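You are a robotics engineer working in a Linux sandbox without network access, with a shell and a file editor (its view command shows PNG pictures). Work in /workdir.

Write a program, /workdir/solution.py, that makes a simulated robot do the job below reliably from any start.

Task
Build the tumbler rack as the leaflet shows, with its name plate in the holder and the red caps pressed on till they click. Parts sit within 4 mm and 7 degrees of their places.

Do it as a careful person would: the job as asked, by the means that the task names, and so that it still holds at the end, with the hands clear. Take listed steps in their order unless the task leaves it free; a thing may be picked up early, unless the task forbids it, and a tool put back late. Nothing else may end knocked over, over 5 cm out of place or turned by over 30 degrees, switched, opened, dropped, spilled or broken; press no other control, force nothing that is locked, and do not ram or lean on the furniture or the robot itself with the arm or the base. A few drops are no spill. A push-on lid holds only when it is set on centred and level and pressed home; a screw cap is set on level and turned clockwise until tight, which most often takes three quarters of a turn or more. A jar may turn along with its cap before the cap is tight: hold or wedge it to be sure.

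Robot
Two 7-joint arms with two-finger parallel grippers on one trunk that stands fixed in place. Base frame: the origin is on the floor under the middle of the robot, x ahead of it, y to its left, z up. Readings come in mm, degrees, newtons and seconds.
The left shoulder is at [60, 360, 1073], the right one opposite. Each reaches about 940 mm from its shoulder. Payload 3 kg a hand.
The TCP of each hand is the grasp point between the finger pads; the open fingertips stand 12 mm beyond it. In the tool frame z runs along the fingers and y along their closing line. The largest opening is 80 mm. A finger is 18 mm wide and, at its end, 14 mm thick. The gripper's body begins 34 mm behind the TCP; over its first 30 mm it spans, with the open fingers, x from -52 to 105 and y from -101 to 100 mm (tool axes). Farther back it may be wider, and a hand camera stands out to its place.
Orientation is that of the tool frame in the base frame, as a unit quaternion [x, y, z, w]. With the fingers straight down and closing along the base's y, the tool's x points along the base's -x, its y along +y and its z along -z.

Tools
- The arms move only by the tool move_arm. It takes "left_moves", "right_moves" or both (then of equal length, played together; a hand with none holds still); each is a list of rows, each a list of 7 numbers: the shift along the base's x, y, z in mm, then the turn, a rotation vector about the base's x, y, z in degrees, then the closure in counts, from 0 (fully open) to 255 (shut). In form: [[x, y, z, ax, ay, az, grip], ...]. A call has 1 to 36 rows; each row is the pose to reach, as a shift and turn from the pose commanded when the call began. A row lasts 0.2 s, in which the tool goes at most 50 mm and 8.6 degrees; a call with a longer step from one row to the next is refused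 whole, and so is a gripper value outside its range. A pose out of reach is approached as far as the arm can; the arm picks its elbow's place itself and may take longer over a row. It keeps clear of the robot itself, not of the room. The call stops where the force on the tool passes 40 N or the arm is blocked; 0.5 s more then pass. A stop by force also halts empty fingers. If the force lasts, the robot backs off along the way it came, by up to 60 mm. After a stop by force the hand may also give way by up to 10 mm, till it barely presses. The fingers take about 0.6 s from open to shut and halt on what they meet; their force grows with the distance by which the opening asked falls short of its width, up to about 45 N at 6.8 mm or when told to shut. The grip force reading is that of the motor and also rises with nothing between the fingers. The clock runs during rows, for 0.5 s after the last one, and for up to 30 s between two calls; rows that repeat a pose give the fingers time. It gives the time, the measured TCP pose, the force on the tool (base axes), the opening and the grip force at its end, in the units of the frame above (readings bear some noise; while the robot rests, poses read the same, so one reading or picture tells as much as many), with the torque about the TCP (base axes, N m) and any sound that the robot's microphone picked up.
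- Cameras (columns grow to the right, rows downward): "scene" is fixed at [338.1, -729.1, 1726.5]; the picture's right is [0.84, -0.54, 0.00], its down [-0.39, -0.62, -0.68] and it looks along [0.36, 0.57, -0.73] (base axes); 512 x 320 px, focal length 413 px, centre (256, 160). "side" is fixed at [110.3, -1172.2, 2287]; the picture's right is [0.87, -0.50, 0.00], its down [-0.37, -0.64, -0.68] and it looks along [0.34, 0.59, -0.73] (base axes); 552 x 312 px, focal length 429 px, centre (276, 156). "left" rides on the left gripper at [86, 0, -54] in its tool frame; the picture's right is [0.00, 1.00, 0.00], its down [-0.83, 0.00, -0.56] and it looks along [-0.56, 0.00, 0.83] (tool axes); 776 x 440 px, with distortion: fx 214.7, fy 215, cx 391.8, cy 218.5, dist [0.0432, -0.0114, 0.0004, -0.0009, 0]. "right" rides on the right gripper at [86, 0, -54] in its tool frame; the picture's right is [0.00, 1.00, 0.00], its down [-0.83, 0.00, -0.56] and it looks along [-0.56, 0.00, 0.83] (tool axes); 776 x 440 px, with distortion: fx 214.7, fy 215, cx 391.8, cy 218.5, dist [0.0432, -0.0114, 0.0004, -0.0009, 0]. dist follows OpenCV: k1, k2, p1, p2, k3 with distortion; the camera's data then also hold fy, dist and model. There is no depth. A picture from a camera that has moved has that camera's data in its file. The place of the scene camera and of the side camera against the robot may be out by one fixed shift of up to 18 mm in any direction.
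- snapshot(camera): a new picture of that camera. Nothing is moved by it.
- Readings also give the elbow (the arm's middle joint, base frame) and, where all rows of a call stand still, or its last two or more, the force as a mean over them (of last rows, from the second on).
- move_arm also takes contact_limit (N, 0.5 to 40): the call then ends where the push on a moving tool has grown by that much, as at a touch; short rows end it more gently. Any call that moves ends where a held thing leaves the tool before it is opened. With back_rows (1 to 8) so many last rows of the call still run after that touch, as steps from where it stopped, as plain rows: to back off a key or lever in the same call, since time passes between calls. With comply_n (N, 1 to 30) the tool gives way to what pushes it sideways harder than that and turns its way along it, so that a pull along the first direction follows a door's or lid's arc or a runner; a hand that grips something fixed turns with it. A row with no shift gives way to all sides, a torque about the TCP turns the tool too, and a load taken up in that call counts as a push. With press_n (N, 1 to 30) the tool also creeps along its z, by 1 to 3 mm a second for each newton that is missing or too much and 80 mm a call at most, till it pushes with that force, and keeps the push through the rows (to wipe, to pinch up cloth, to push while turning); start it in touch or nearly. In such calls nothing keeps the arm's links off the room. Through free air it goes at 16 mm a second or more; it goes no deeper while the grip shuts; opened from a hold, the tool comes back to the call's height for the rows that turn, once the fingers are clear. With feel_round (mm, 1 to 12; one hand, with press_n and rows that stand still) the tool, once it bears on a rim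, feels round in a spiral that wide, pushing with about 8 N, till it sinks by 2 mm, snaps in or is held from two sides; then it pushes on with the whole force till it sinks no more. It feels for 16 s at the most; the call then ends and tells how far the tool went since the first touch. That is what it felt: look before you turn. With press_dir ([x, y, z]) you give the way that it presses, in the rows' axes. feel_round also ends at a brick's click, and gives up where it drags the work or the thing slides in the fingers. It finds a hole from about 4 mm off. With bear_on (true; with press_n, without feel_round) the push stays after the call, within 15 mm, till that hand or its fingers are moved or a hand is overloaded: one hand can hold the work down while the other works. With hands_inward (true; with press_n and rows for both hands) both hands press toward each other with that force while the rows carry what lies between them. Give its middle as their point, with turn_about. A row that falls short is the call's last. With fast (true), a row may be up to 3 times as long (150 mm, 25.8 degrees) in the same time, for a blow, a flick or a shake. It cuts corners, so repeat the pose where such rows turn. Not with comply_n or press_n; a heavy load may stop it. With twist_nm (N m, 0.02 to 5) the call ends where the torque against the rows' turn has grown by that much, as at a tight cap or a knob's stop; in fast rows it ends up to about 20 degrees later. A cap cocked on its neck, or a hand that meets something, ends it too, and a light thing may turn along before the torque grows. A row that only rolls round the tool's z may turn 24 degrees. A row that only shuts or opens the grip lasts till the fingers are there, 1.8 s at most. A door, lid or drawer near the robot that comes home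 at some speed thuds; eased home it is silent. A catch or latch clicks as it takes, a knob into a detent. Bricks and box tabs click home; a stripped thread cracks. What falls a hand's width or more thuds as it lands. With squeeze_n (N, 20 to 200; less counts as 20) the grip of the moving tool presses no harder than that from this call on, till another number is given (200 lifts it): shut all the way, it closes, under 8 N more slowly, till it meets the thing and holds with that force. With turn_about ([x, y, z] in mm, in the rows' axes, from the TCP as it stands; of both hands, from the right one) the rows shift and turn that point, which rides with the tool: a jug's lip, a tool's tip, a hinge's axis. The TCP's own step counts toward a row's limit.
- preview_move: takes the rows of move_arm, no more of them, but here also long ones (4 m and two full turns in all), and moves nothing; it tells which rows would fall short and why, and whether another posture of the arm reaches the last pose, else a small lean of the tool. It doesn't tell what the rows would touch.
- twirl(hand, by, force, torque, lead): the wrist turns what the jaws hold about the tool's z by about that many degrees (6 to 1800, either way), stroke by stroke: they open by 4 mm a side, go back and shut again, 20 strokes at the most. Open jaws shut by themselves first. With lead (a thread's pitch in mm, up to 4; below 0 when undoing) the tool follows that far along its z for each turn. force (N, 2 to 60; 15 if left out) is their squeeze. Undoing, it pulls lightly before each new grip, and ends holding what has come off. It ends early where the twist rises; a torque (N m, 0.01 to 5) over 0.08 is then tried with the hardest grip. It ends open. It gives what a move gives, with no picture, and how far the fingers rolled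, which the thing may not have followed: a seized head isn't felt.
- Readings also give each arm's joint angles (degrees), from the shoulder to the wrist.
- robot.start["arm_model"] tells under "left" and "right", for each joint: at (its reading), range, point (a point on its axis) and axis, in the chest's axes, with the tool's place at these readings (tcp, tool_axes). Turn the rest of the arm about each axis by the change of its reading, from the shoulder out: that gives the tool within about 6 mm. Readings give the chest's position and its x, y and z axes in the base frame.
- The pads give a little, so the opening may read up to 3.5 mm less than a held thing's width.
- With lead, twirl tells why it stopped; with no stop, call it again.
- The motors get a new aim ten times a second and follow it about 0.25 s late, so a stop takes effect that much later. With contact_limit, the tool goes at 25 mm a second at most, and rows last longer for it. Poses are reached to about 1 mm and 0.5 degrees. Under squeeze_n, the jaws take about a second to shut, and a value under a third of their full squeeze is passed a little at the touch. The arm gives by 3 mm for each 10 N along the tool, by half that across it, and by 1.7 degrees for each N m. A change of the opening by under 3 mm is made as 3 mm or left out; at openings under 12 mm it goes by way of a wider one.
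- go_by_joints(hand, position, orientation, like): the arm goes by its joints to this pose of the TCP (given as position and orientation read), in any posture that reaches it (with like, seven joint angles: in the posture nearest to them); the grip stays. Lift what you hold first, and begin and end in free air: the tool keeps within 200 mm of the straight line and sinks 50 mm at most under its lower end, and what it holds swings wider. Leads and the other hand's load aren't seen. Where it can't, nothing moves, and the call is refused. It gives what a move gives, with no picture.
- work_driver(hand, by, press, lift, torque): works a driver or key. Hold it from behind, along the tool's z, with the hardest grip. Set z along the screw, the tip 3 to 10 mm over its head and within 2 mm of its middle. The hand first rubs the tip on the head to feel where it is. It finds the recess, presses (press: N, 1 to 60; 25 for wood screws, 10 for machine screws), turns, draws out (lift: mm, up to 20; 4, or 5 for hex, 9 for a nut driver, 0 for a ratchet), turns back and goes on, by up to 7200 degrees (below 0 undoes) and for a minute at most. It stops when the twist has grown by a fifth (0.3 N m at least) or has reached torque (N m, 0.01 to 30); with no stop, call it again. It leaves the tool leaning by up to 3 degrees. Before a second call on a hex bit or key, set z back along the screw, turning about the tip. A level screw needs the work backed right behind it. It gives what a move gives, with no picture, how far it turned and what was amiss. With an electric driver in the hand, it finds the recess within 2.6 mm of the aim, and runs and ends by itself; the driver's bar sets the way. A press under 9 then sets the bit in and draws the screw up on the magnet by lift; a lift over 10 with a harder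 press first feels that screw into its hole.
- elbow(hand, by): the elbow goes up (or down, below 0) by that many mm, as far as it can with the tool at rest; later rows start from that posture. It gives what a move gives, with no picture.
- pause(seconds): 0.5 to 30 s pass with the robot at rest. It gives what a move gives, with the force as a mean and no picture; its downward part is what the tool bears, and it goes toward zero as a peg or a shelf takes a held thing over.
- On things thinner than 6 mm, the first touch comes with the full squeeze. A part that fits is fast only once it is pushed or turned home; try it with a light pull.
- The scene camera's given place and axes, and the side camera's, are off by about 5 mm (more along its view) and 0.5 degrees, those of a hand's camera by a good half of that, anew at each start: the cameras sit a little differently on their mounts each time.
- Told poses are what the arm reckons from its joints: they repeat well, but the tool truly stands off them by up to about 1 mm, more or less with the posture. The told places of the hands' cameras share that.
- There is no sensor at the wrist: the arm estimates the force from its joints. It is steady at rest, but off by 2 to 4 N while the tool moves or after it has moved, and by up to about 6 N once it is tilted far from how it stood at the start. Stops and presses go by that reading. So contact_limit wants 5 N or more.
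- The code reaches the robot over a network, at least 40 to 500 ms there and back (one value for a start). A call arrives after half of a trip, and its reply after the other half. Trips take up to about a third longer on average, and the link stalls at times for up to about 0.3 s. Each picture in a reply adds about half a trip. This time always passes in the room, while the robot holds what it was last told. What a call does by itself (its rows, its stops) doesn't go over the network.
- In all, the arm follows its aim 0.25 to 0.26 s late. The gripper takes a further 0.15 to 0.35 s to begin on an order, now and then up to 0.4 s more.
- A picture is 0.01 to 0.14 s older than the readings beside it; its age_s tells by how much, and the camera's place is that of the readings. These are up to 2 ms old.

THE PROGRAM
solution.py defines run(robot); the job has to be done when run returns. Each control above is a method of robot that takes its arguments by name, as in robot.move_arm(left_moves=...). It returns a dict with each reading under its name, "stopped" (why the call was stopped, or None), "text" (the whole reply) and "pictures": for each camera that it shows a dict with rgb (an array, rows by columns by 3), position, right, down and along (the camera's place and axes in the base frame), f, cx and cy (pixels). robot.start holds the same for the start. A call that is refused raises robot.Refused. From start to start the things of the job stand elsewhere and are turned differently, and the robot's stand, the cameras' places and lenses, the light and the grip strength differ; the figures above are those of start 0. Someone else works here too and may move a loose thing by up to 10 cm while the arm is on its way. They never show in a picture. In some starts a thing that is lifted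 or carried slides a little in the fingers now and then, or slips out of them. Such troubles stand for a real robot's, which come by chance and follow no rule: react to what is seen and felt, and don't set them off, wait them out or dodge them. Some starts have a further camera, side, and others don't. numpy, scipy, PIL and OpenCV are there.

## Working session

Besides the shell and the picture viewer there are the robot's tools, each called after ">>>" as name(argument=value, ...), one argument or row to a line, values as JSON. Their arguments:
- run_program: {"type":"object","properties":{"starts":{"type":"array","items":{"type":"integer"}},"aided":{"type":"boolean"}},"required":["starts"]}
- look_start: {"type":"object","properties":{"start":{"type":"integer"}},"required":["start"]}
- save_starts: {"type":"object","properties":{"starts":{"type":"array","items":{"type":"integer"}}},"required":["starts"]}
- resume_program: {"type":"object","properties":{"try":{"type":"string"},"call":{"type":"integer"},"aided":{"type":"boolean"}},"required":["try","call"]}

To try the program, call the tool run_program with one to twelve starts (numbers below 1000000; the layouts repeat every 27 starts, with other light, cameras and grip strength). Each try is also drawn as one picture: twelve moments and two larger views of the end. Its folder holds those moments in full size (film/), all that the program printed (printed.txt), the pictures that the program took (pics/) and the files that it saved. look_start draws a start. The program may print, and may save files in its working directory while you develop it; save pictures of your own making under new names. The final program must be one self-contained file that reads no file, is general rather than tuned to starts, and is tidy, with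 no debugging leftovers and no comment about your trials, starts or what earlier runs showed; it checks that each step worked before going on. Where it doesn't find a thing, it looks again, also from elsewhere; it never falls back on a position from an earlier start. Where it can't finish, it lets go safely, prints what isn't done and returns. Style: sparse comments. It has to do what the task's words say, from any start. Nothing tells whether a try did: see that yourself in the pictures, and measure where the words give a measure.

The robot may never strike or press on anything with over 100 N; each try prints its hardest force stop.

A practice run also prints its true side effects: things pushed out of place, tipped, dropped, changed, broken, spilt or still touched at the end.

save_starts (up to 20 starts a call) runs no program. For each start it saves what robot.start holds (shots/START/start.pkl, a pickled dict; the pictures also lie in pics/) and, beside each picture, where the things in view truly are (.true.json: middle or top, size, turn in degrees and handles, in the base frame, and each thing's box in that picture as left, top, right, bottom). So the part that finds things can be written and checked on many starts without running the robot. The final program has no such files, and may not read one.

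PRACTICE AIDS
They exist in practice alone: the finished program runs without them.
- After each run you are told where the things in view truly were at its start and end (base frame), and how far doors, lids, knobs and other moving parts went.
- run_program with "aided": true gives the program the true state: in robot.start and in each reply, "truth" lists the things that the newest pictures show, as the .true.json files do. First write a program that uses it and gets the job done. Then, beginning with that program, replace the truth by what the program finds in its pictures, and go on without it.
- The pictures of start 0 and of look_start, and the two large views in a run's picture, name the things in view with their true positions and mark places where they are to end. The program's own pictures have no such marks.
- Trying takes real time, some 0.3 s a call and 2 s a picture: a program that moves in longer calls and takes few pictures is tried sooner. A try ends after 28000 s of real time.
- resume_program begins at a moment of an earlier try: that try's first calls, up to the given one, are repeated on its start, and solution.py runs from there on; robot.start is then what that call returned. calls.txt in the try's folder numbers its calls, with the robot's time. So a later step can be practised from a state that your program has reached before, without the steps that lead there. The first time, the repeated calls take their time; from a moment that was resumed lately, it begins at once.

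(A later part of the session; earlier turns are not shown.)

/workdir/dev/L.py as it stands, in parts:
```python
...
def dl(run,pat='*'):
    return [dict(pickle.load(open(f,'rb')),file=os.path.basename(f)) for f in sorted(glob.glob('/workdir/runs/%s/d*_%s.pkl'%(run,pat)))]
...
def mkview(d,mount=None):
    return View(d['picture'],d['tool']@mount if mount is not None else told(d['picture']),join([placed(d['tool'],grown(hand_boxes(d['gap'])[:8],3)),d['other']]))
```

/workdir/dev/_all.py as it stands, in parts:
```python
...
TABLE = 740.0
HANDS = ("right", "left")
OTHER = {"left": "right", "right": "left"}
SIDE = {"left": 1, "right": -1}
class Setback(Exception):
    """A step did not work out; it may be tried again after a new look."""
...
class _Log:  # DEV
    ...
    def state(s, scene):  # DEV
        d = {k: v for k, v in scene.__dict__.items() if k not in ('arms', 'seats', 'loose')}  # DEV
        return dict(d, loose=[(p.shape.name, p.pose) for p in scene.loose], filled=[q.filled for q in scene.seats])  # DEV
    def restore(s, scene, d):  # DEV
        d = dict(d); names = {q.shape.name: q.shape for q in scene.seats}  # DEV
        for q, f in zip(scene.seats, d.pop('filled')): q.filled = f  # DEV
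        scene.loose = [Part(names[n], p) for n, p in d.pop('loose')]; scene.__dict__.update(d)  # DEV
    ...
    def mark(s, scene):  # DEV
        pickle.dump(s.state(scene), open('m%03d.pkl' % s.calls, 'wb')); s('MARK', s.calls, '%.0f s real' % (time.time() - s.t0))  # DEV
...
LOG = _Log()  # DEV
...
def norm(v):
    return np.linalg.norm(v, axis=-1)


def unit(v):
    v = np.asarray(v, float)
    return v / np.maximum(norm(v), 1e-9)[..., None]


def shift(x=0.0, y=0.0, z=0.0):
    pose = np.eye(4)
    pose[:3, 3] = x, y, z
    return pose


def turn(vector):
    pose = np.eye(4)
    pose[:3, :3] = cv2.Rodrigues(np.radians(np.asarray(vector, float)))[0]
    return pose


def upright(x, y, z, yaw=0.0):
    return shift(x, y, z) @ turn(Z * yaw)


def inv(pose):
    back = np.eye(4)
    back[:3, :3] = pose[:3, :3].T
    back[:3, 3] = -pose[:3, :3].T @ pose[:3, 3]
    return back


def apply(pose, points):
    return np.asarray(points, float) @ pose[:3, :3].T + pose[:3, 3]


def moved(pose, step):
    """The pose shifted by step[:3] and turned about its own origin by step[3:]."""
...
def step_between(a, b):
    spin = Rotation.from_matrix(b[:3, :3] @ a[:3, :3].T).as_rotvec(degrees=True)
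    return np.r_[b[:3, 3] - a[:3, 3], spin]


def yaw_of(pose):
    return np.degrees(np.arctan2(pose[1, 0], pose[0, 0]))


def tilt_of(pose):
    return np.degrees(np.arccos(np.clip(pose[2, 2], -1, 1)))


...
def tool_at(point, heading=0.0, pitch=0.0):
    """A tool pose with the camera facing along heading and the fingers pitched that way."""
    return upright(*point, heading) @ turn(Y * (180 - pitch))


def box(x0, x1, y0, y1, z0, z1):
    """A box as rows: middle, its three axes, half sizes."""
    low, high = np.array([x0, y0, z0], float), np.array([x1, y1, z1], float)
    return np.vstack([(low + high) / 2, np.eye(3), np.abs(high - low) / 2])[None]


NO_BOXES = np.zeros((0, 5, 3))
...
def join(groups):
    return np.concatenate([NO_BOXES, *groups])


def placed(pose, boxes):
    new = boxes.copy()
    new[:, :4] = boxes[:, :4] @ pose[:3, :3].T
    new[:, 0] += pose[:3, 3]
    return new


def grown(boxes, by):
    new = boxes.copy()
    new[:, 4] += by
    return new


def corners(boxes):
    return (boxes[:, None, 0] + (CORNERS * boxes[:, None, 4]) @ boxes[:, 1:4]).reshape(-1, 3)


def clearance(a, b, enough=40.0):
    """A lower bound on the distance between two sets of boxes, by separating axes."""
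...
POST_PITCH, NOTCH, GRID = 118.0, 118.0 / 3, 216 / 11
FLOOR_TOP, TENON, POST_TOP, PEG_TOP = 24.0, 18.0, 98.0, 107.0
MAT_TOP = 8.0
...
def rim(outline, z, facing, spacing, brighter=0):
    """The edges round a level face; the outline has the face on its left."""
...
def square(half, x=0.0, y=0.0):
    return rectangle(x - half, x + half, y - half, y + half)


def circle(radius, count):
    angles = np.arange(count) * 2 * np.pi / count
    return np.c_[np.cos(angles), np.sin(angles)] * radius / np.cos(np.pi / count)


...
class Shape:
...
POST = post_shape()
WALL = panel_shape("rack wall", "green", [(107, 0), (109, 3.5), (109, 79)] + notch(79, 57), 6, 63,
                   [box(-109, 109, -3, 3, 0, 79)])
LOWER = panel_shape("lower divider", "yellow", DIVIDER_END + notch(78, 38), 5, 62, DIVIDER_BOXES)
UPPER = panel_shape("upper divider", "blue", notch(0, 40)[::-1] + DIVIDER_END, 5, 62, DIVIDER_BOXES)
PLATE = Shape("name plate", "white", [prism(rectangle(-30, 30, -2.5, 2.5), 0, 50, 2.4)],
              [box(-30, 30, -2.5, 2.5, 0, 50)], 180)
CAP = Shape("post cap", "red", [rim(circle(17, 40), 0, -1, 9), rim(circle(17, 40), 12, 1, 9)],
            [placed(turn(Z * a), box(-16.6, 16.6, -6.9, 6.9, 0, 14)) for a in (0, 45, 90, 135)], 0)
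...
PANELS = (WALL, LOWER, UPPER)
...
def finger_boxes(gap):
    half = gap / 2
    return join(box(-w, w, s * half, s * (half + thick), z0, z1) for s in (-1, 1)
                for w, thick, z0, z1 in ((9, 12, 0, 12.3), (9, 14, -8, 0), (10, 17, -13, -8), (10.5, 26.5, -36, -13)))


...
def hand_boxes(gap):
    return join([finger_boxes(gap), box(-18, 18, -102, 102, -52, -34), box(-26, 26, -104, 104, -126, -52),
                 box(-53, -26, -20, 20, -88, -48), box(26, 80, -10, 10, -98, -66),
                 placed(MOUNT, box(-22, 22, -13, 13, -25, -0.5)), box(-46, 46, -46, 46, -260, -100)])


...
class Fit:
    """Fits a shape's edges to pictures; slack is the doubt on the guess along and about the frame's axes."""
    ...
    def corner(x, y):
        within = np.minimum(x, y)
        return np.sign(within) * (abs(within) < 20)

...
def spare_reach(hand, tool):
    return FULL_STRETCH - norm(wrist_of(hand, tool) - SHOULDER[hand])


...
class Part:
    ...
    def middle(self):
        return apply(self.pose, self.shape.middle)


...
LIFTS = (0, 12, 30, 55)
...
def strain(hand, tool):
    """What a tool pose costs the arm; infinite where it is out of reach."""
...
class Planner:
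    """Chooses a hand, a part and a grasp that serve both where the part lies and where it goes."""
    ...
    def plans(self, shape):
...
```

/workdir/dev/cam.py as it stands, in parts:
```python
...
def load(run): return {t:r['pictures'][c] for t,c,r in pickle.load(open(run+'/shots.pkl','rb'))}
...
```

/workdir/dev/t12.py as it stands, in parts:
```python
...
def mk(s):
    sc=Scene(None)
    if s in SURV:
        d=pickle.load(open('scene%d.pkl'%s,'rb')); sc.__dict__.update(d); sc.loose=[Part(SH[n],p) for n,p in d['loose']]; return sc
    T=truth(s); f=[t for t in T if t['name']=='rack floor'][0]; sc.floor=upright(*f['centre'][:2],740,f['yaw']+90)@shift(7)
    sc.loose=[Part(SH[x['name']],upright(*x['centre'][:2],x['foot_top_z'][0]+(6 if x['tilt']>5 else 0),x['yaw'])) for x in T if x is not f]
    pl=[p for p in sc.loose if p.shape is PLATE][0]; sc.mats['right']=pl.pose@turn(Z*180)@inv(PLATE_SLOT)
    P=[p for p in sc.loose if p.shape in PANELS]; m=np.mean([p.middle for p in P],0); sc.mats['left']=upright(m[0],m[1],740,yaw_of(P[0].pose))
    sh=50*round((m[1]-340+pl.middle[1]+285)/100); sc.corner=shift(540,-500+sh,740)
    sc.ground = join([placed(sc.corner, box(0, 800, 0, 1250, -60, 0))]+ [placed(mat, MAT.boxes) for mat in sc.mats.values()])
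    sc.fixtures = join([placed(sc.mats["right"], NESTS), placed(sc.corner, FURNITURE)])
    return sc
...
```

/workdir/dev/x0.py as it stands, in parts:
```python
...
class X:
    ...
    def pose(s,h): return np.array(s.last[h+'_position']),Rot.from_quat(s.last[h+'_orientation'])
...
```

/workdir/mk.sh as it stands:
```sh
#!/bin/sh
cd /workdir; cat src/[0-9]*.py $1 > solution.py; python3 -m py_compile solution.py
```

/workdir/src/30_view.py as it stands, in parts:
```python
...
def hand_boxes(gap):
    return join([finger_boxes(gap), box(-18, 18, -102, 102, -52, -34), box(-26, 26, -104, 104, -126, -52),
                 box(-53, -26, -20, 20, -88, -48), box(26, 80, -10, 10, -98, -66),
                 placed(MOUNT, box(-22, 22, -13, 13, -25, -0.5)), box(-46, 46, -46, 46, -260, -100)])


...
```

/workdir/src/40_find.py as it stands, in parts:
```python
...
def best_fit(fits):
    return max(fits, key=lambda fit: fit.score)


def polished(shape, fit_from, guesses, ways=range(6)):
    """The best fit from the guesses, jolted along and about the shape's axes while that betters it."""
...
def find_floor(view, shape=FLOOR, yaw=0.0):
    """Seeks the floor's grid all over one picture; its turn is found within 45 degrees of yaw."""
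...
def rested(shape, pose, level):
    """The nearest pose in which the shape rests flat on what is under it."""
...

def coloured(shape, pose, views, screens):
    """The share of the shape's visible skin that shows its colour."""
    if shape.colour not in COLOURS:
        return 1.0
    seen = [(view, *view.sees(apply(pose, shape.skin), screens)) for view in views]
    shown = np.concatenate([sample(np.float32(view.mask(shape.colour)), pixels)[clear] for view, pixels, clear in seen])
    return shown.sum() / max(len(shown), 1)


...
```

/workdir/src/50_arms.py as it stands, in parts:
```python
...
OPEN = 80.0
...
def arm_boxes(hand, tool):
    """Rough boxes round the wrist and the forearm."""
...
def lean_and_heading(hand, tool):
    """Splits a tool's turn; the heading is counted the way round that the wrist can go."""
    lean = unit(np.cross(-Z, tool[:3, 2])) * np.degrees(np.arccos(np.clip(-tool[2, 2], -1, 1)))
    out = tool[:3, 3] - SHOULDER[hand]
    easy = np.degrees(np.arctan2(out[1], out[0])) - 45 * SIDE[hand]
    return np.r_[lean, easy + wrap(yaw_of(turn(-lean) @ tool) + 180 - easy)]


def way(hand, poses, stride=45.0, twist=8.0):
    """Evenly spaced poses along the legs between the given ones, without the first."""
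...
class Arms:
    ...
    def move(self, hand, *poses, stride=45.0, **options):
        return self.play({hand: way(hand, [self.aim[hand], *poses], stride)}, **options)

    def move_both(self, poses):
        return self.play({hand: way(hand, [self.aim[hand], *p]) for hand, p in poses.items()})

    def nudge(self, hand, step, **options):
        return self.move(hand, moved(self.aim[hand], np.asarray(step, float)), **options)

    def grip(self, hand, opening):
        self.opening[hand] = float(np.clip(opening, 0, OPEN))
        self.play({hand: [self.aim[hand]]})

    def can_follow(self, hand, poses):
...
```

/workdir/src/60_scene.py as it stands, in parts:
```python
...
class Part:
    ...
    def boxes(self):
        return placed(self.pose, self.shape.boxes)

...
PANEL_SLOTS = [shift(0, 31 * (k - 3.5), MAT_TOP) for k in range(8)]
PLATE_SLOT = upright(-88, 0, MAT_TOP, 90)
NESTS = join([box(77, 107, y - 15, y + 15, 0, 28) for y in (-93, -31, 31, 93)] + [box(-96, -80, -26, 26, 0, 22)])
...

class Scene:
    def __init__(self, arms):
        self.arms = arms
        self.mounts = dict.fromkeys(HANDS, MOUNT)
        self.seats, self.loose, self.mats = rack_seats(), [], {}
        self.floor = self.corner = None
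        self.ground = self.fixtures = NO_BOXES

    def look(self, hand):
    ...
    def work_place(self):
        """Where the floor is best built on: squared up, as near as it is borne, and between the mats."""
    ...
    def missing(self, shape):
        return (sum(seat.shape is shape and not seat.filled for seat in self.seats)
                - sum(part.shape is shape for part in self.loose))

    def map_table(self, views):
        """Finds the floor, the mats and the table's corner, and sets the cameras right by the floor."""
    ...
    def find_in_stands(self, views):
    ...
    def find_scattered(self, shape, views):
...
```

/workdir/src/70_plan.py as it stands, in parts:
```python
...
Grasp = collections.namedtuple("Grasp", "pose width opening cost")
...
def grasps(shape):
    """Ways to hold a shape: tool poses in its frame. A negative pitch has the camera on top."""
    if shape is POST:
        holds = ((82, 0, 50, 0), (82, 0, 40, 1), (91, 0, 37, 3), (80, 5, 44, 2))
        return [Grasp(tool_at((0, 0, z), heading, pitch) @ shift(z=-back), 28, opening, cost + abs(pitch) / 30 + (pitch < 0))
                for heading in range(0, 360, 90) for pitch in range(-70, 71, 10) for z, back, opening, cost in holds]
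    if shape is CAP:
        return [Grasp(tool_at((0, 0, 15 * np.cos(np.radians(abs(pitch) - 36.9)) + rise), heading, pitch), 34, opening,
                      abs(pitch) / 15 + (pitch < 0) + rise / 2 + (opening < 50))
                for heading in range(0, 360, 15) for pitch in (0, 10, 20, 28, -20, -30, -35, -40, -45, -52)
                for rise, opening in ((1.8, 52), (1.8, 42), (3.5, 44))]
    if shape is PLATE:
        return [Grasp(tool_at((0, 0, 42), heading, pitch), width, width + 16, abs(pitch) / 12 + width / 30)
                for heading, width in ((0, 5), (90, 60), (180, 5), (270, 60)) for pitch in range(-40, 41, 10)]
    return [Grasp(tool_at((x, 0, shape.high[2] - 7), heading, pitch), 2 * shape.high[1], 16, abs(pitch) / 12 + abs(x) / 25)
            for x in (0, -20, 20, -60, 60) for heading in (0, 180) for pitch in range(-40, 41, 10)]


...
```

```bash
cd /workdir/dev && cat > t13.py <<'EOF'
from t12 import *
import cam
from scipy.optimize import differential_evolution as de
def search(sc,q,offmax,rollmax,backmax):
    O=sc.fixtures[[0,1,2,3,5]]; 
    def tool(x):
        h,p,off,roll,back=x; op=min(80,34+7+2*abs(off))
        T=q.pose@upright(0,0,0,h-yaw_of(q.pose))@shift(-back,off,0)@tool_at((0,0,0),0 if p>0 else 180,p)@turn(X*roll)
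        low=apply(inv(q.pose),corners(placed(T,finger_boxes(op))))[:,2].min()
        return moved(T,q.pose[:3,2]*(1.8-low)),op
    def f(x):
        T,op=tool(x); B=placed(T,hand_boxes(round(op)))
        return -min(clearance(B,O),clearance(B[8:],sc.ground),(spare_reach('right',T))/1.5, 20 if clearance(B[:8],sc.ground)>0 else -5)
    r=de(f,[(-90,60),(-58,34),(-offmax,offmax),(-rollmax,rollmax),(0,backmax)],seed=1,maxiter=40,popsize=14,polish=False)
    return '%.1f'%-r.fun,r.x.round()
for s,c in ((19,(929,-364)),(21,(926,-414)),(25,(914,-487)),(24,(925,-304)),(23,(928,-433))):
    sc=mk(s); q=min((p for p in sc.loose if p.shape is CAP),key=lambda p:norm(p.middle[:2]-c))
    if s==24: q.pose=upright(920,-304,748)
    print(s,q.middle,tilt_of(q.pose),sc.corner[1,3])
    for a in ((0,0,0),(19,0,0),(19,0,4),(19,4,4)): print('    ',a,*search(sc,q,*[v+1e-3 for v in a]))
C=pickle.load(open('calib2.pkl','rb'))
for s in (0,17,23):
    M,F=C[s]; D=dl('007_start%d'%s); V=[mkview(d,M[d['hand']]) for d in D]; sc=mk(s)
    best=[]
    for half in (11,12,13,14,15):
      for h in (12,14,16,18,20,22):
        N=Shape('n',None,[rim(square(half,92,y),8+h,1,3) for y in (-93,-31,31,93)]+[rim(square(half,92,y),8,-1,3) for y in (-93,-31,31,93)],[box(92-half,92+half,y-half,y+half,8,8+h) for y in (-93,-31,31,93)])
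        f=Fit(N,sc.mats['right'],[V[0],V[2],V[4]],(2,2,.01,.01,.01,.3),join(p.boxes for p in sc.loose),(3,2)); best.append((round(f.score,2),half,h,f.state[:2].round(1).tolist()))
    print(sorted(best)[::-1][:4])
EOF
python3 t13.py | sed 's/np.float[0-9]*//g'
```

```text
19 [ 928.56 -363.99  755.24] 0.01617039402731896 -447.82361418511414
     (0, 0, 0) -2.6 [-48. -42.  -0.   0.   0.]
     (19, 0, 0) -0.8 [-57. -41. -19.  -0.   0.]
     (19, 0, 4) 0.9 [-56. -40. -19.  -0.   4.]
     (19, 4, 4) 3.6 [-60. -40. -19.   4.   4.]
21 [ 926.13 -413.72  755.01] 17.97139559450364 -499.0773610367469
     (0, 0, 0) -3.1 [-47. -58.   0.  -0.   0.]
     (19, 0, 0) -1.8 [-55. -58. -19.   0.   0.]
     (19, 0, 4) -0.1 [-37. -58.  19.  -0.   4.]
     (19, 4, 4) 1.7 [-58. -58. -19.   4.   4.]
25 [ 914. -487.  747.] 0.0 -550.0
     (0, 0, 0) -5.7 [-60. -38.  -0.  -0.   0.]
     (19, 0, 0) -1.8 [-65. -35. -18.  -0.   0.]
     (19, 0, 4) -0.0 [-64. -33. -19.  -0.   4.]
     (19, 4, 4) 3.0 [-68. -32. -19.   4.   4.]
24 [ 920. -304.  755.] 0.0 -498.304604478991
     (0, 0, 0) 11.1 [  4. -31.   0.   0.   0.]
     (19, 0, 0) 12.0 [ -8. -30. -19.   0.   0.]
     (19, 0, 4) 13.4 [ -4. -29. -16.   0.   4.]
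     (19, 4, 4) 15.3 [ -4. -30. -19.   4.   4.]
23 [ 934.31 -439.93  753.37] 15.06368512106748 -598.333003733542
     (0, 0, 0) 2.6 [ -1. -50.   0.   0.   0.]
     (19, 0, 0) 4.0 [ 12. -50.  19.  -0.   0.]
     (19, 0, 4) 6.0 [ 11. -49.  19.   0.   4.]
     (19, 4, 4) 7.5 [ 17. -50.  19.  -4.   4.]
[((0.82), 12, 18, [-2.3, 0.7]), ((0.73), 11, 20, [-3.7, 2.0]), ((0.71), 13, 18, [-1.5, 0.1]), ((0.71), 12, 20, [-3.2, 1.3])]
[((0.83), 12, 18, [-2.5, 0.8]), ((0.74), 12, 20, [-3.3, 1.4]), ((0.73), 13, 18, [-1.7, 0.2]), ((0.72), 11, 20, [-3.4, -1.9])]
[((0.73), 12, 18, [-2.7, 0.6]), ((0.69), 13, 18, [-1.7, -0.4]), ((0.68), 14, 18, [-0.8, -1.0]), ((0.68), 11, 20, [-3.8, 1.9])]
```

```bash
cd /workdir && python3 - <<'EOF'
p='/workdir/src/60_scene.py'; s=open(p).read()
a=s.index('PLATE_SLOT ='); b=s.index('class Scene')
s=s[:a]+'''PLATE_SLOT = upright(-90, 0, MAT_TOP, 90)
NESTS = join([box(77, 103, y - 13, y + 13, 0, 26.5) for y in (-93, -31, 31, 93)] + [box(-98, -82, -26, 26, 0, 22)])
FURNITURE = join([box(275, 600, -200, 23, 0, 86), box(330, 560, -200, -60, 0, 180), box(30, 520, 1010, 1250, 0, 50),
                  placed(shift(x=412) @ turn(Y * 30), box(0, 10, 280, 800, 0, 330))])


'''+s[b:]
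open(p,'w').write(s)
p='/workdir/src/30_view.py'; s=open(p).read()
s=s.replace("box(-53, -26, -20, 20, -88, -48)","box(-53, -26, -20, 20, -88, -46.5)").replace("-25, -0.5))","-25, -2))")
open(p,'w').write(s)
p='/workdir/src/70_plan.py'; s=open(p).read()
a=s.index('        holds = '); b=s.index('    if shape is CAP')
s=s[:a]+'''        holds = ((82, 0, 22, 0), (82, 0, 12, 1), (91, 0, 9, 3), (80, 5, 16, 2))  # height, set back, play, cost
        skews = ((0, 28, 0), (45, 39.6, 3), (25, 37.2, 6), (65, 37.2, 6))  # heading, width, cost
        return [Grasp(tool_at((0, 0, z), side + skew, pitch) @ shift(z=-back), width, width + play,
                      cost + extra + abs(pitch) / 30 + (pitch < 0))
                for side in range(0, 360, 90) for pitch in range(-70, 71, 10)
                for z, back, play, cost in holds for skew, width, extra in skews]
'''+s[b:]
open(p,'w').write(s)
EOF
cd dev; sed -i 's/sh=50\*round((m\[1\]-340+pl.middle\[1\]+285)\/100)/sh=50*round((pl.middle[1]+285)\/50)/' t12.py
export OMP_NUM_THREADS=1 OPENBLAS_NUM_THREADS=1; (timeout 500 python3 t12.py 0 4 5 6 8 13 1 2 > o1.txt 2>&1 & timeout 500 python3 t12.py 16 22 23 24 20 9 > o2.txt 2>&1; wait); cat o1.txt o2.txt
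```

```text
     why clear 0.1 reach -8 pitch -50 open 37 [ 0.01 -0.45 -0.89] [(4, 8)]
     why clear 0.1 reach -8 pitch 50 open 37 [ 0.01 -0.45 -0.89] [(0, 8)]
0 [696.   0.] 0 16s | r0:3 | r50:5 r20:2 r30:7 FAIL[array([ 874., -445.,  792.])] | l10@60:9 l10:5 l0:4 l0:1 | l0:4 l0:4 | l0:4 l0:1 | r-40:7 r10:3 r0:2 r10:3
4 [696.  54.] 0 15s | r0:1 | l50:4 r20:2 r10:2 r20:12 | l10@20:7 l0:4 l0:4 l0:3 | l0:4 l0:4 | l0:4 l0:1 | r0:7S l0:3 r10:3 r28:6 r-35:7
5 [694.   0.] 0 2s | r0:1 | r50:4 r10:2 r0:1 r40:7 | l10@60:9 l10:5 l0:4 l0:1 | l0:4 l0:4 | l0:4 l0:1 | r-40:7 r10:3
6 [694.   0.] 0 7s | r0:3 | r50:5 r10:2 r40:3 r40:10 | l10@60:9 l10:5 l0:4 l0:3 | l0:4 l0:4 | l0:4 l0:1 | r-45:7 r10:3
8 [694.   0.] 0 8s | r0:1 | r50:5 r10:2 r0:1 r30:10 | l10@60:9 l10:5 l0:4 l0:3 | l0:4 l0:4 | l0:4 l0:1 | r-40:7 r10:3
13 [672.   0.] 180 4s | r20:5 | r40:3 r10:2 r10:2 r50:13 | l10@20:7 l0:4 l0:4 l0:1 | l0:4 l0:1 | l0:4 l0:1 | r28:5 r0:2 r0:2 r28:5
1 [694.   0.] 0 6s | r0:1 | r50:6 r10:2 r0:1 r30:2 | l10@60:9 l10:5 l0:4 l0:3 | l0:4 l0:4 | l0:4 l0:1 | r0:10S l10:3 r-35:9
2 [694.   0.] 0 5s | r0:1 | r50:4 r10:2 r50:7 r40:3 | l10@60:9 l10:2 l0:4 l0:1 | l0:4 l0:4 | l0:4 l0:1 | r-40:8 r10:3
16 [692.   0.] 0 19s | r0:3 | r50:5 r20:2 r40:8 r30:14 | l10@60:9 l10:5 l0:4 l0:1 | l0:4 l0:4 | l0:4 l0:1 | r-40:7 r10:3 r0:2 r-20:5
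22 [694.   0.] 0 2s | r0:1 | r50:7 r20:2 r-60:5 r40:7 | l10@60:9 l10:5 l0:4 l0:4 | l0:4 l0:4 | l0:4 l0:1 | r-40:7 r20:4
     why clear -0.5 reach 6 pitch -52 open 44 [ 0.6  -0.09 -0.79] [(10, 4)]
     why clear -2.2 reach 6 pitch -52 open 52 [ 0.6  -0.09 -0.79] [(10, 4)]
23 [702. -45.] 0 4s | r0:1 | r40:5 r40:5 r20:5 r20:2 | l10@20:6 l0:3 l0:18S l30@60:12 l0:1 | l0:5 l0:4 | l0:4 l0:1 | r28:5 r0:3 r0:2 FAIL[array([ 934., -440.,  753.])]
     why clear -1.7 reach 9 pitch -30 open 44 [ 0.5  -0.   -0.87] [(0, 2), (4, 2)]
     why clear -1.8 reach 15 pitch -35 open 44 [ 0.57 -0.   -0.82] [(0, 2), (4, 2), (10, 4)]
24 [694.   0.] 0 11s | r0:1 | r50:4 r20:2 r30:6 r-70:16 | l10@60:9 l10:5 l0:4 l0:1 | l0:4 l0:4 | l0:4 l0:1 | r-40:7 r10:3 r0:2 FAIL[array([ 925., -304.,  747.])]
20 [694.  43.] 0 14s | r0:1 | r0:6S l0:1 r20:6 r20:2 r40:3 | l10@20:7 l0:4 l0:4 l0:1 | l0:4 l0:4 | l0:3 l0:1 | r0:7S l0:3 r20:3
9 [696.   0.] 0 9s | r0:1 | r50:5 r20:2 r20:2 r40:6 | l10@60:9 l10:5 l0:4 l0:1 | l0:4 l0:4 | l0:4 l0:1 | r-45:7 r10:3 r10:3 r28:5
```

```bash
cd /workdir && python3 - <<'EOF'
p='/workdir/src/60_scene.py'; s=open(p).read()
s=s.rstrip('\n')+'''

    def register(self, view, point, screens=NO_BOXES, without=None):
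        """The floor's pose as this picture has it, most exact near the point."""
        rack = self.rack(without)
        screens = join([screens] + [part.boxes for part in self.loose])

        def fit_from(pose):
            return Fit(rack, pose, [view], (3, 3, 1.5, 0.2, 0.2, 1), screens, frame=shift(*point))

        fit = fit_from(self.floor)
        if fit.score < 0.6:
            found = find_floor(view, rack, yaw_of(self.floor)).pose
            fit = polished(rack, fit_from, [fit.pose, upright(*found[:2, 3], TABLE, yaw_of(found))], (0, 1, 5))
        LOG('  register', view.hand, fit.score, fit.count, step_between(self.floor, fit.pose))  # DEV
        if fit.score < 0.5:
            raise Setback("the rack is not seen")
        at = apply(inv(fit.pose), point)
        self.floor = upright(*point[:2], TABLE, yaw_of(fit.pose)) @ shift(*-at[:2])
        return fit.pose

    def confirm(self, view, wanted):
        """Measures the wanted part anew and forgets it, or those near it, if they are no longer there."""
        gone = []
        for part in [p for p in self.loose if norm(p.middle - wanted.middle) < 200]:
            screens = self.screens(part)
            lean = 0.7 if norm(step_between(part.pose, rested(part.shape, part.pose, self.level))) < 4 else 4

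            def fit_from(pose):
                return Fit(part.shape, pose, [view], (2.5, 2.5, 1, lean, lean, 4), screens, frame=shift(*part.middle))

            fit = best_fit(fit_from(shift(*off) @ part.pose) for off in [(0, 0), *(circle(3, 4) if part is wanted else [])])
            there = fit.score > 0.45 and coloured(part.shape, fit.pose, [view], screens) > 0.5
            if part is wanted or not there: LOG('  confirm', part is wanted, part.shape.name, fit.score, fit.count, coloured(part.shape, fit.pose, [view], screens), step_between(part.pose, fit.pose))  # DEV
            if not there and (part is wanted or fit.count > 0.2 * len(part.shape.edges)):
                gone.append(part)
            elif part is wanted:
                part.pose = fit.pose
        self.loose = [part for part in self.loose if part not in gone]
        if gone:
            raise Setback(f"a {gone[0].shape.name} is no longer where it was")

    def inspect(self, views, seat):
        """The part as it sits at a seat, and by how much it is out of place; None if there is none."""
        shape, screens = seat.shape, self.screens(seat)
        home = self.floor @ seat.pose
        fit = polished(shape, lambda pose: Fit(shape, pose, views, (1, 1, 3, 2, 2, 2), screens, (4, 2), pose),
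                       [shift(z=z) @ home for z in np.arange(0, seat.depth + 5, 5)], (2, 3, 4))
        off = step_between(home @ shift(*shape.middle), fit.pose @ shift(*shape.middle))
        LOG('  inspect', shape.name, fit.score, fit.count, coloured(shape, fit.pose, views, screens), off)  # DEV
        if fit.score > 0.45 and coloured(shape, fit.pose, views, screens) > 0.5:
            return Part(shape, fit.pose), norm(off[:3]) + np.radians(tilt_of(fit.pose)) * shape.high[0]
        return None, np.inf


'''
open(p,'w').write(s)
p='/workdir/src/40_find.py'; s=open(p).read()
s=s.replace('def coloured','''def clamped(shape, held, gap):
    """The nearest pose in the tool's frame that pads at this gap allow."""
    pinch = apply(inv(held), (0, 0, 0))
    across = held[1, :3].copy()
    across[2] = 0
    widths = (shape.high - shape.low)[:2]
    flat = np.argmax(abs(across))
    if shape is not CAP and abs(gap - widths[flat]) < 1.5:
        across[1 - flat] = 0
    across = unit(across)
    spin = Rotation.align_vectors([Y], [held[:3, :3] @ across])[0].as_rotvec(degrees=True)
    return shift(y=pinch @ across) @ turn(spin) @ held


def fit_held(shape, held, tool, gap, views, screens):
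    """Fits a part in the fingers, where it may have slid or swung."""
    def fit_from(pose):
        return Fit(shape, tool @ clamped(shape, inv(tool) @ pose, gap), views, (4, 0.7, 4, twist, 6, twist), screens, frame=tool)

    twist = 4 if shape is POST and gap > 29.5 else 0.8
    return polished(shape, fit_from, [tool @ turn(Y * swing) @ held for swing in (0, -12, 12)])


def coloured''',1)
open(p,'w').write(s)
p='/workdir/src/50_arms.py'; s=open(p).read()
s=s.replace('''    def move_both(self''','''    def pass_through(self, hand, poses):
        """Moves by way of the poses, halting at each so that no corner is cut."""
        legs = [way(hand, leg) for leg in zip([self.aim[hand], *poses], poses) if norm(step_between(*leg)) > 0.1]
        return self.play({hand: [pose for leg in legs for pose in leg + leg[-1:]]}) if legs else None

    def move_exactly(self, hand, *poses, **options):
        """Moves on from where the tool is read to be, which takes out its standing lag."""
        self.aim[hand] = self.tool(hand)
        return self.move(hand, *poses, **options)

    def move_both(self''')
open(p,'w').write(s)
EOF
cat > src/80_build.py <<'EOF'
# ---------------------------------------------------------------- the job

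PARK = {hand: tool_at((540, 430 * side, 1010)) for hand, side in SIDE.items()}
STEPS = (PLATE, POST, WALL, LOWER, UPPER, CAP)
HOVER = 12.0


def raised(pose, by):
    return shift(z=by) @ pose


class Builder:
    def __init__(self, robot):
        self.arms = Arms(robot)
        self.scene = Scene(self.arms)
        self.planner = Planner(self.scene)
        self.held = dict.fromkeys(HANDS)  # the part in each hand, posed in the tool's frame

    # Getting about

    def body(self, hand):
        held = self.held[hand]
        gap = max(self.arms.gap(hand), self.arms.opening[hand])
        return join([hand_boxes(round(gap)), box(-9, 9, -gap / 2, gap / 2, -34, 12), held.boxes if held else NO_BOXES])

    def route(self, hand, goal):
        """The lowest clear way to a pose, and the room that hand and arm take along it."""
        start, body = self.arms.aim[hand], self.body(hand)
        obstacles = join([self.scene.ground, self.scene.screens()])
        near = norm(step_between(start, goal)) < 15
        for height in np.arange(min(start[2, 3], goal[2, 3]), 1100, 15):
            up, over = (raised(pose, max(0, height - pose[2, 3])) for pose in (start, goal))
            crossing = [up] + way(hand, [up, over], 15, 6)
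            if near or clearance(join(placed(pose, body) for pose in crossing), obstacles, 25) > 20:
                break
        poses = way(hand, [start, up, over, goal])
        return [up, over, goal], join([placed(p, body) for p in poses] + [arm_boxes(hand, p) for p in poses])

    def travel(self, hand, goal):
        poses, room = self.route(hand, goal)
        other = OTHER[hand]
        if clearance(room, self.arms.boxes(other)) < 25:
            self.check(other, self.arms.pass_through(other, self.route(other, PARK[other])[0]))
        self.check(hand, self.arms.pass_through(hand, poses))

    def check(self, hand, stopped=None):
        held = self.held[hand]
        if held and self.arms.gap(hand) < 2:
            self.held[hand] = None
            raise Setback(f"a {held.shape.name} slipped out")
        if stopped:
            raise Setback(f"the {hand} arm was stopped")

    def watch(self, hand, point):
        """A picture by this hand of the point, from the side of what the other hand holds."""
        arms = self.arms
        other = OTHER[hand]
        closing = arms.tool(other)[:3, 1]
        busy = join([arms.boxes(other), placed(arms.tool(other), self.body(other))])
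        things = self.scene.screens()
        choices = []
        for heading, distance, height in itertools.product(range(-135, 136, 15), (190, 230, 280), (50, 90, 140)):
            ahead = turn(Z * heading)[:3, 0]
            tool = tool_at(point - distance * ahead + height * Z, heading, 30)
            cost = (strain(hand, tool) - 5 * abs(ahead @ closing) + (distance + height) / 50
                    + norm(step_between(arms.aim[hand], tool)) / 300)
            choices.append((cost, tool))
        for cost, tool in sorted(choices, key=lambda choice: choice[0]):
            room = join([placed(tool, hand_boxes(OPEN)), arm_boxes(hand, tool)])
            if cost < np.inf and min(clearance(room, busy), clearance(room, things)) > 35:
                poses, room = self.route(hand, tool)
                if clearance(room, busy) > 25 and arms.can_follow(hand, poses):
                    arms.opening[hand] = OPEN
                    self.check(hand, arms.pass_through(hand, poses))
                    return [self.scene.look(hand)]
        return []

    # Looking round

    def look_from(self, poses):
        for hand in poses:
            self.arms.opening[hand] = OPEN
        if len(poses) == 2:
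            self.check("right", self.arms.move_both({hand: [pose, pose] for hand, pose in poses.items()}))
        else:
            self.travel(*next(iter(poses.items())))
        return [self.scene.look(hand) for hand in poses]

    def survey(self, attempt):
        scene, views = self.scene, []
        for x, y, heading in ((620, 180, 20), (750, 240, 95)):
            views += self.look_from({hand: tool_at((x - 30 * attempt, y * side, 985 + 15 * attempt), -heading * side)
                                     for hand, side in SIDE.items()})
        views += self.look_from({"right": tool_at((770, -480, 995), 25), "left": tool_at((740, 390, 985), 0)})
        scene.map_table(views)
        by_hand = {hand: [view for view in views if view.hand == hand] for hand in HANDS}
        scene.find_in_stands(by_hand)
        by_hand["right"] += self.look_from({"right": tool_at(apply(scene.mats["right"], (35, 0, 245)), -10)})
        for shape in (POST, CAP):
            scene.find_scattered(shape, by_hand["right"])

    def seek(self, shape):
        """Looks over the table from place after place until the parts of this shape are found."""
        scene, views = self.scene, []
        for hand in ("left", "right") if shape in PANELS else HANDS:
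            mat = scene.mats[hand]
            for x, y, heading in ((10, -130, 25), (10, 130, -25), (-150, 0, 0)):
                views += self.look_from({hand: tool_at(apply(mat, (x, y, 250)), heading)})
                for kind in (POST, CAP) if len(views) > 1 else ():
                    scene.find_scattered(kind, views)
                if len(views) > 1 and not scene.missing(shape):
                    return

    def draw_floor_near(self):
        """Slides the floor under the fingertips to where both arms reach all of it."""
        scene, arms = self.scene, self.arms
        for _ in range(4):
            goal = scene.work_place()
            off = step_between(scene.floor, goal)
            LOG('floor off', off)  # DEV
            if -8 < off[0] < 4 and abs(off[1]) < 12 and abs(off[5]) < 2.5:
                return
            hand = "left" if scene.floor[1, 3] > -30 else "right"
            spot = inv(goal) @ tool_at(goal[:3, 3] + [-2 * GRID, 0, FLOOR_TOP + 12])
            arms.opening[hand] = 4 * GRID - 10
            self.travel(hand, raised(scene.floor @ spot, 110))
            scene.register(scene.look(hand), scene.floor[:3, 3])
            self.travel(hand, raised(scene.floor @ spot, 8))
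            arms.move(hand, raised(scene.floor @ spot, -2), contact_limit=6)
            arms.move(hand, raised(goal @ spot, -2), stride=7, press_n=10)
            arms.move_exactly(hand, raised(arms.tool(hand), 110))
            scene.floor = goal
            scene.register(scene.look(hand), scene.floor[:3, 3])

    # Handling the parts

    def choose(self, shape):
        for plan in itertools.islice(self.planner.plans(shape), 12):
            pick, place = plan.part.pose @ plan.grasp.pose, plan.target @ plan.grasp.pose
            LOG('PLAN', shape.name, plan.hand, plan.cost, 'from', plan.part.pose, 'to', plan.target, 'staged' * (not plan.seat), 'grasp', plan.grasp.pose[:3, 3], plan.grasp[1:], lean_and_heading(plan.hand, pick), lean_and_heading(plan.hand, place), spare_reach(plan.hand, pick), spare_reach(plan.hand, place))  # DEV
            if self.arms.can_follow(plan.hand, [pick, raised(pick, 100), raised(place, 100), place]):
                return plan
        raise Setback(f"no {shape.name} can be taken")

    def take(self, plan):
        scene, arms = self.scene, self.arms
        hand, part, grasp = plan.hand, plan.part, plan.grasp
        arms.opening[hand] = grasp.opening
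        self.travel(hand, raised(part.pose @ grasp.pose, LIFTS[-1]))
        scene.confirm(scene.look(hand), part)
        tool = part.pose @ grasp.pose
        above = min(corners(part.boxes)[:, 2].max() - tool[2, 3] + 20, LIFTS[-1] - 5)
        self.check(hand, arms.move(hand, raised(tool, above), stride=15))
        self.check(hand, arms.move_exactly(hand, raised(tool, above - 3), tool, contact_limit=8))
        arms.grip(hand, 0)
        if not grasp.width * 0.65 - 1 < arms.gap(hand) < grasp.width + 4:
            raise Setback(f"the fingers missed a {part.shape.name}")
        scene.loose.remove(part)
        self.held[hand] = Part(part.shape, clamped(part.shape, inv(arms.tool(hand)) @ part.pose, arms.gap(hand)))
        self.check(hand, arms.nudge(hand, Z * 28, stride=10))

    def sight(self, hand, point, watched):
        """Measures the held part against the rack, and returns the rack's pose as this hand has it."""
        scene, held, tool = self.scene, self.held[hand], self.arms.tool(hand)
        views = self.watch(OTHER[hand], apply(tool, held.middle)) if watched else []
        views.append(scene.look(hand))
        floors = [scene.register(view, point, grown(placed(tool, held.boxes), 3)) for view in views]
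        for view, floor in zip(views, floors):
            view.camera = floors[-1] @ inv(floor) @ view.camera
        fit = fit_held(held.shape, held.pose, tool, self.arms.gap(hand), views, scene.screens())
        LOG('  held', fit.score, np.array(fit.scores) * 100, fit.count, step_between(held.pose, inv(tool) @ fit.pose), fit.doubt)  # DEV
        if fit.score > 0.45:
            held.pose = inv(tool) @ fit.pose
        return floors[-1]

    def lower(self, hand, target, depth):
        """Lowers the held part towards the target; returns how far above it the part came to rest."""
        arms, held = self.arms, self.held[hand]
        goal = target @ inv(held.pose)
        self.check(hand, arms.move_exactly(hand, raised(goal, depth + 9), raised(goal, depth + 5)))
        arms.move_exactly(hand, raised(goal, depth + 2), raised(goal, -3), contact_limit=10)
        self.check(hand)
        LOG('  lowered', step_between(target, arms.tool(hand) @ held.pose))  # DEV
        return (arms.tool(hand) @ held.pose)[2, 3] - target[2, 3]

    def press(self, hand, force):
        arms = self.arms
        arms.play({hand: [arms.aim[hand]] * 6}, press_n=force, press_dir=[0, 0, -1])

    def release(self, hand, rise=70):
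        arms = self.arms
        arms.grip(hand, arms.gap(hand) + 13)
        self.held[hand] = None
        arms.move_exactly(hand, raised(arms.tool(hand), rise), stride=20)

    def insert(self, plan):
        scene, arms = self.scene, self.arms
        hand, seat = plan.hand, plan.seat
        held, place = self.held[hand], inv(scene.floor) @ plan.target
        for attempt in range(5):
            self.travel(hand, raised(scene.floor @ place, seat.depth + HOVER) @ inv(held.pose))
            target = self.sight(hand, (scene.floor @ place)[:3, 3] + Z * seat.depth, attempt or seat.shape.period == 180) @ place
            if seat.shape is CAP:
                target = target @ turn(Z * (yaw_of(arms.tool(hand) @ held.pose) - yaw_of(target)))
            arms.heard = ""
            short = self.lower(hand, target, seat.depth)
            if seat.shape is CAP:
                self.press(hand, 26)
                LOG('  pressed', step_between(target, arms.tool(hand) @ held.pose), 'click' in arms.heard)  # DEV
                short = (arms.tool(hand) @ held.pose)[2, 3] - target[2, 3]
            if short < 3:
                break
            self.check(hand, arms.move_exactly(hand, raised(arms.tool(hand), seat.depth + HOVER - short), stride=15))
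        self.release(hand)
        view = scene.look(hand)
        floor = scene.register(view, (scene.floor @ place)[:3, 3], placed(scene.floor, seat.boxes))
        view.camera = scene.floor @ inv(floor) @ view.camera
        part, off = scene.inspect([view], seat)
        seat.filled = off < 4
        if not seat.filled:
            scene.loose += [part] if part else []
            raise Setback(f"a {seat.shape.name} is not in its place")

    def set_down(self, plan):
        hand, held = plan.hand, self.held[plan.hand]
        self.travel(hand, raised(plan.target, 20 + HOVER) @ inv(held.pose))
        tool = self.arms.tool(hand)
        fit = fit_held(held.shape, held.pose, tool, self.arms.gap(hand), [self.scene.look(hand)], self.scene.screens())
        LOG('  held', fit.score, fit.count, step_between(held.pose, inv(tool) @ fit.pose), fit.doubt)  # DEV
        held.pose = inv(tool) @ fit.pose
        self.lower(hand, plan.target, 20)
        self.release(hand)
        self.scene.loose.append(Part(held.shape, plan.target))

    def recover(self):
        for hand in HANDS:
            if self.held[hand]:
                self.arms.nudge(hand, -Z * 200, contact_limit=8)
            if self.arms.tool(hand)[2, 3] < 900 or self.held[hand]:
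                self.release(hand)

    def build(self):
        scene = self.scene
        if os.path.exists('/workdir/resume.pkl') and self.arms.reading['time_s'] > 1:  # DEV
            LOG.restore(scene, pickle.load(open('/workdir/resume.pkl', 'rb')))  # DEV
        if scene.floor is None:
            self.survey(0)
            LOG.mark(scene)  # DEV
        if not any(seat.filled for seat in scene.seats):
            self.draw_floor_near()
        for shape in STEPS:
            setbacks = 0
            if shape is CAP:
                scene.loose = []
            while setbacks < 3 and any(seat.shape is shape and not seat.filled for seat in scene.seats):
                LOG.mark(scene)  # DEV
                try:
                    if scene.missing(shape):
                        self.seek(shape)
                    plan = self.choose(shape)
                    self.take(plan)
                    self.insert(plan) if plan.seat else self.set_down(plan)
                except Setback as setback:
                    print(f"Setback: {setback}.")
                    LOG('SETBACK', setback)  # DEV
                    setbacks += 1
                    self.recover()


def run(robot):
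    robot = LOG.start(robot)  # DEV
    builder = Builder(robot)
    builder.build()
    for hand in HANDS:
        builder.travel(hand, PARK[hand])
    undone = [seat.shape.name for seat in builder.scene.seats if not seat.filled]
    print("Not done: " + ", ".join(undone) if undone else "The rack is built.")
EOF
./mk.sh
```

```text
(no output)
```

>>> run_program(
  starts=[15,17],
)

```text
start 15: the program ran to its end; ended at 144 s after 268 calls; force stops 0; side effects: none; picture: runs/009_start15/film.png
truly, at the start (base frame, mm): rack floor middle [776.0, 31.0, 752.0], turned -87.0 degrees; corner post middle [865.0, -192.0, 803.0], turned -90.0 degrees; corner post middle [804.0, -431.0, 793.0], turned 63.0 degrees; corner post middle [780.0, -370.0, 801.0], turned 136.0 degrees; corner post middle [940.0, -363.0, 793.0], turned 158.0 degrees; rack wall middle [777.0, 452.0, 788.0], turned -4.0 degrees; rack wall middle [775.0, 422.0, 788.0], turned -4.0 degrees; rack wall middle [773.0, 391.0, 788.0], turned -4.0 degrees; rack wall middle [770.0, 360.0, 788.0], turned -4.0 degrees; lower divider middle [768.0, 329.0, 787.0], turned -4.0 degrees; upper divider middle [763.0, 267.0, 787.0], turned -4.0 degrees; lower divider middle [766.0, 298.0, 787.0], turned -4.0 degrees; upper divider middle [761.0, 236.0, 787.0], turned -4.0 degrees; name plate middle [685.0, -285.0, 773.0], turned -90.0 degrees; post cap middle [766.0, -173.0, 755.0], turned 135.0 degrees; post cap middle [775.0, -254.0, 755.0], turned -90.0 degrees
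truly, at the end (base frame, mm): rack floor middle [694.0, 1.0, 752.0], turned -89.0 degrees; corner post middle [865.0, -192.0, 803.0], turned -90.0 degrees; corner post middle [804.0, -431.0, 793.0], turned 63.0 degrees; corner post middle [780.0, -370.0, 801.0], turned 136.0 degrees; corner post middle [940.0, -363.0, 793.0], turned 158.0 degrees; rack wall middle [777.0, 452.0, 788.0], turned -4.0 degrees; rack wall middle [775.0, 422.0, 788.0], turned -4.0 degrees; rack wall middle [773.0, 391.0, 788.0], turned -4.0 degrees; rack wall middle [821.0, 3.0, 804.0], turned -89.0 degrees; lower divider middle [768.0, 329.0, 787.0], turned -4.0 degrees; upper divider middle [763.0, 267.0, 787.0], turned -4.0 degrees; lower divider middle [766.0, 298.0, 787.0], turned -4.0 degrees; upper divider middle [761.0, 236.0, 787.0], turned -4.0 degrees; name plate middle [685.0, -285.0, 773.0], turned -90.0 degrees; post cap middle [766.0, -173.0, 755.0], turned 135.0 degrees; post cap middle [587.0, -187.0, 747.0], turned -91.0 degrees
Setback: no name plate can be taken.
Setback: no name plate can be taken.
Setback: no name plate can be taken.
Setback: no corner post can be taken.
Setback: no corner post can be taken.
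Setback: no corner post can be taken.
Setback: no rack wall can be taken.
Setback: no rack wall can be taken.
Setback: no rack wall can be taken.
Setback: no lower divider can be taken.
Setback: no lower divider can be taken.
Setback: no lower divider can be taken.
Setback: no upper divider can be taken.
Setback: no upper divider can be taken.
Setback: no upper divider can be taken.
Setback: no post cap can be taken.
Setback: no post cap can be taken.
Setback: no post cap can be taken.
Not done: name plate, corner post, corner post, corner post, corner post, rack wall, rack wall, rack wall, lower divider, lower divider, upper divider, upper divider, post cap, post cap, post cap, post cap

start 17: the program ran to its end; ended at 821 s after 505 calls; force stops 0; side effects: none; picture: runs/009_start17/film.png
truly, at the start (base frame, mm): rack floor middle [725.0, 34.0, 752.0], turned -4.0 degrees; corner post middle [865.0, -192.0, 803.0], turned -90.0 degrees; corner post middle [947.0, -395.0, 793.0], turned 171.0 degrees; corner post middle [952.0, -323.0, 793.0], turned 86.0 degrees; corner post middle [865.0, -425.0, 793.0], turned 97.0 degrees; rack wall middle [773.0, 449.0, 788.0], turned 1.0 degrees; rack wall middle [773.0, 418.0, 788.0], turned 1.0 degrees; rack wall middle [774.0, 387.0, 788.0], turned 1.0 degrees; rack wall middle [774.0, 356.0, 788.0], turned 1.0 degrees; lower divider middle [775.0, 325.0, 787.0], turned 1.0 degrees; upper divider middle [776.0, 263.0, 787.0], turned 1.0 degrees; lower divider middle [776.0, 294.0, 787.0], turned 1.0 degrees; upper divider middle [777.0, 232.0, 787.0], turned 1.0 degrees; name plate middle [685.0, -285.0, 773.0], turned -90.0 degrees; post cap middle [775.0, -192.0, 755.0], turned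 -90.0 degrees; post cap middle [775.0, -254.0, 755.0], turned -90.0 degrees
truly, at the end (base frame, mm): rack floor middle [671.0, 3.0, 752.0], turned 2.0 degrees; corner post middle [865.0, -192.0, 803.0], turned -90.0 degrees; corner post middle [947.0, -395.0, 793.0], turned 171.0 degrees; corner post middle [952.0, -323.0, 793.0], turned 86.0 degrees; corner post middle [865.0, -425.0, 793.0], turned 97.0 degrees; rack wall middle [773.0, 449.0, 788.0], turned 1.0 degrees; rack wall middle [773.0, 418.0, 788.0], turned 1.0 degrees; rack wall middle [798.0, 11.0, 804.0], turned -76.0 degrees; rack wall middle [774.0, 356.0, 788.0], turned 1.0 degrees; lower divider middle [668.0, -30.0, 803.0], turned -1.0 degrees; upper divider middle [776.0, 263.0, 787.0], turned 1.0 degrees; lower divider middle [670.0, 46.0, 803.0], turned 2.0 degrees; upper divider middle [708.0, 8.0, 803.0], turned -92.0 degrees; name plate middle [675.0, -133.0, 771.0], turned -178.0 degrees; post cap middle [775.0, -192.0, 755.0], turned -90.0 degrees; post cap middle [899.0, 195.0, 747.0], turned 18.0 degrees
Setback: a name plate is not in its place.
Setback: a name plate is not in its place.
Setback: a name plate is not in its place.
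Setback: no corner post can be taken.
Setback: no corner post can be taken.
Setback: no corner post can be taken.
Setback: no rack wall can be taken.
Setback: no rack wall can be taken.
Setback: no rack wall can be taken.
Setback: a upper divider is no longer where it was.
Setback: a rack wall is no longer where it was.
Setback: a upper divider is not in its place.
Setback: no upper divider can be taken.
Setback: no upper divider can be taken.
Setback: the rack is not seen.
Setback: the rack is not seen.
Setback: the rack is not seen.
Not done: name plate, corner post, corner post, corner post, corner post, rack wall, rack wall, rack wall, upper divider, post cap, post cap, post cap, post cap
```

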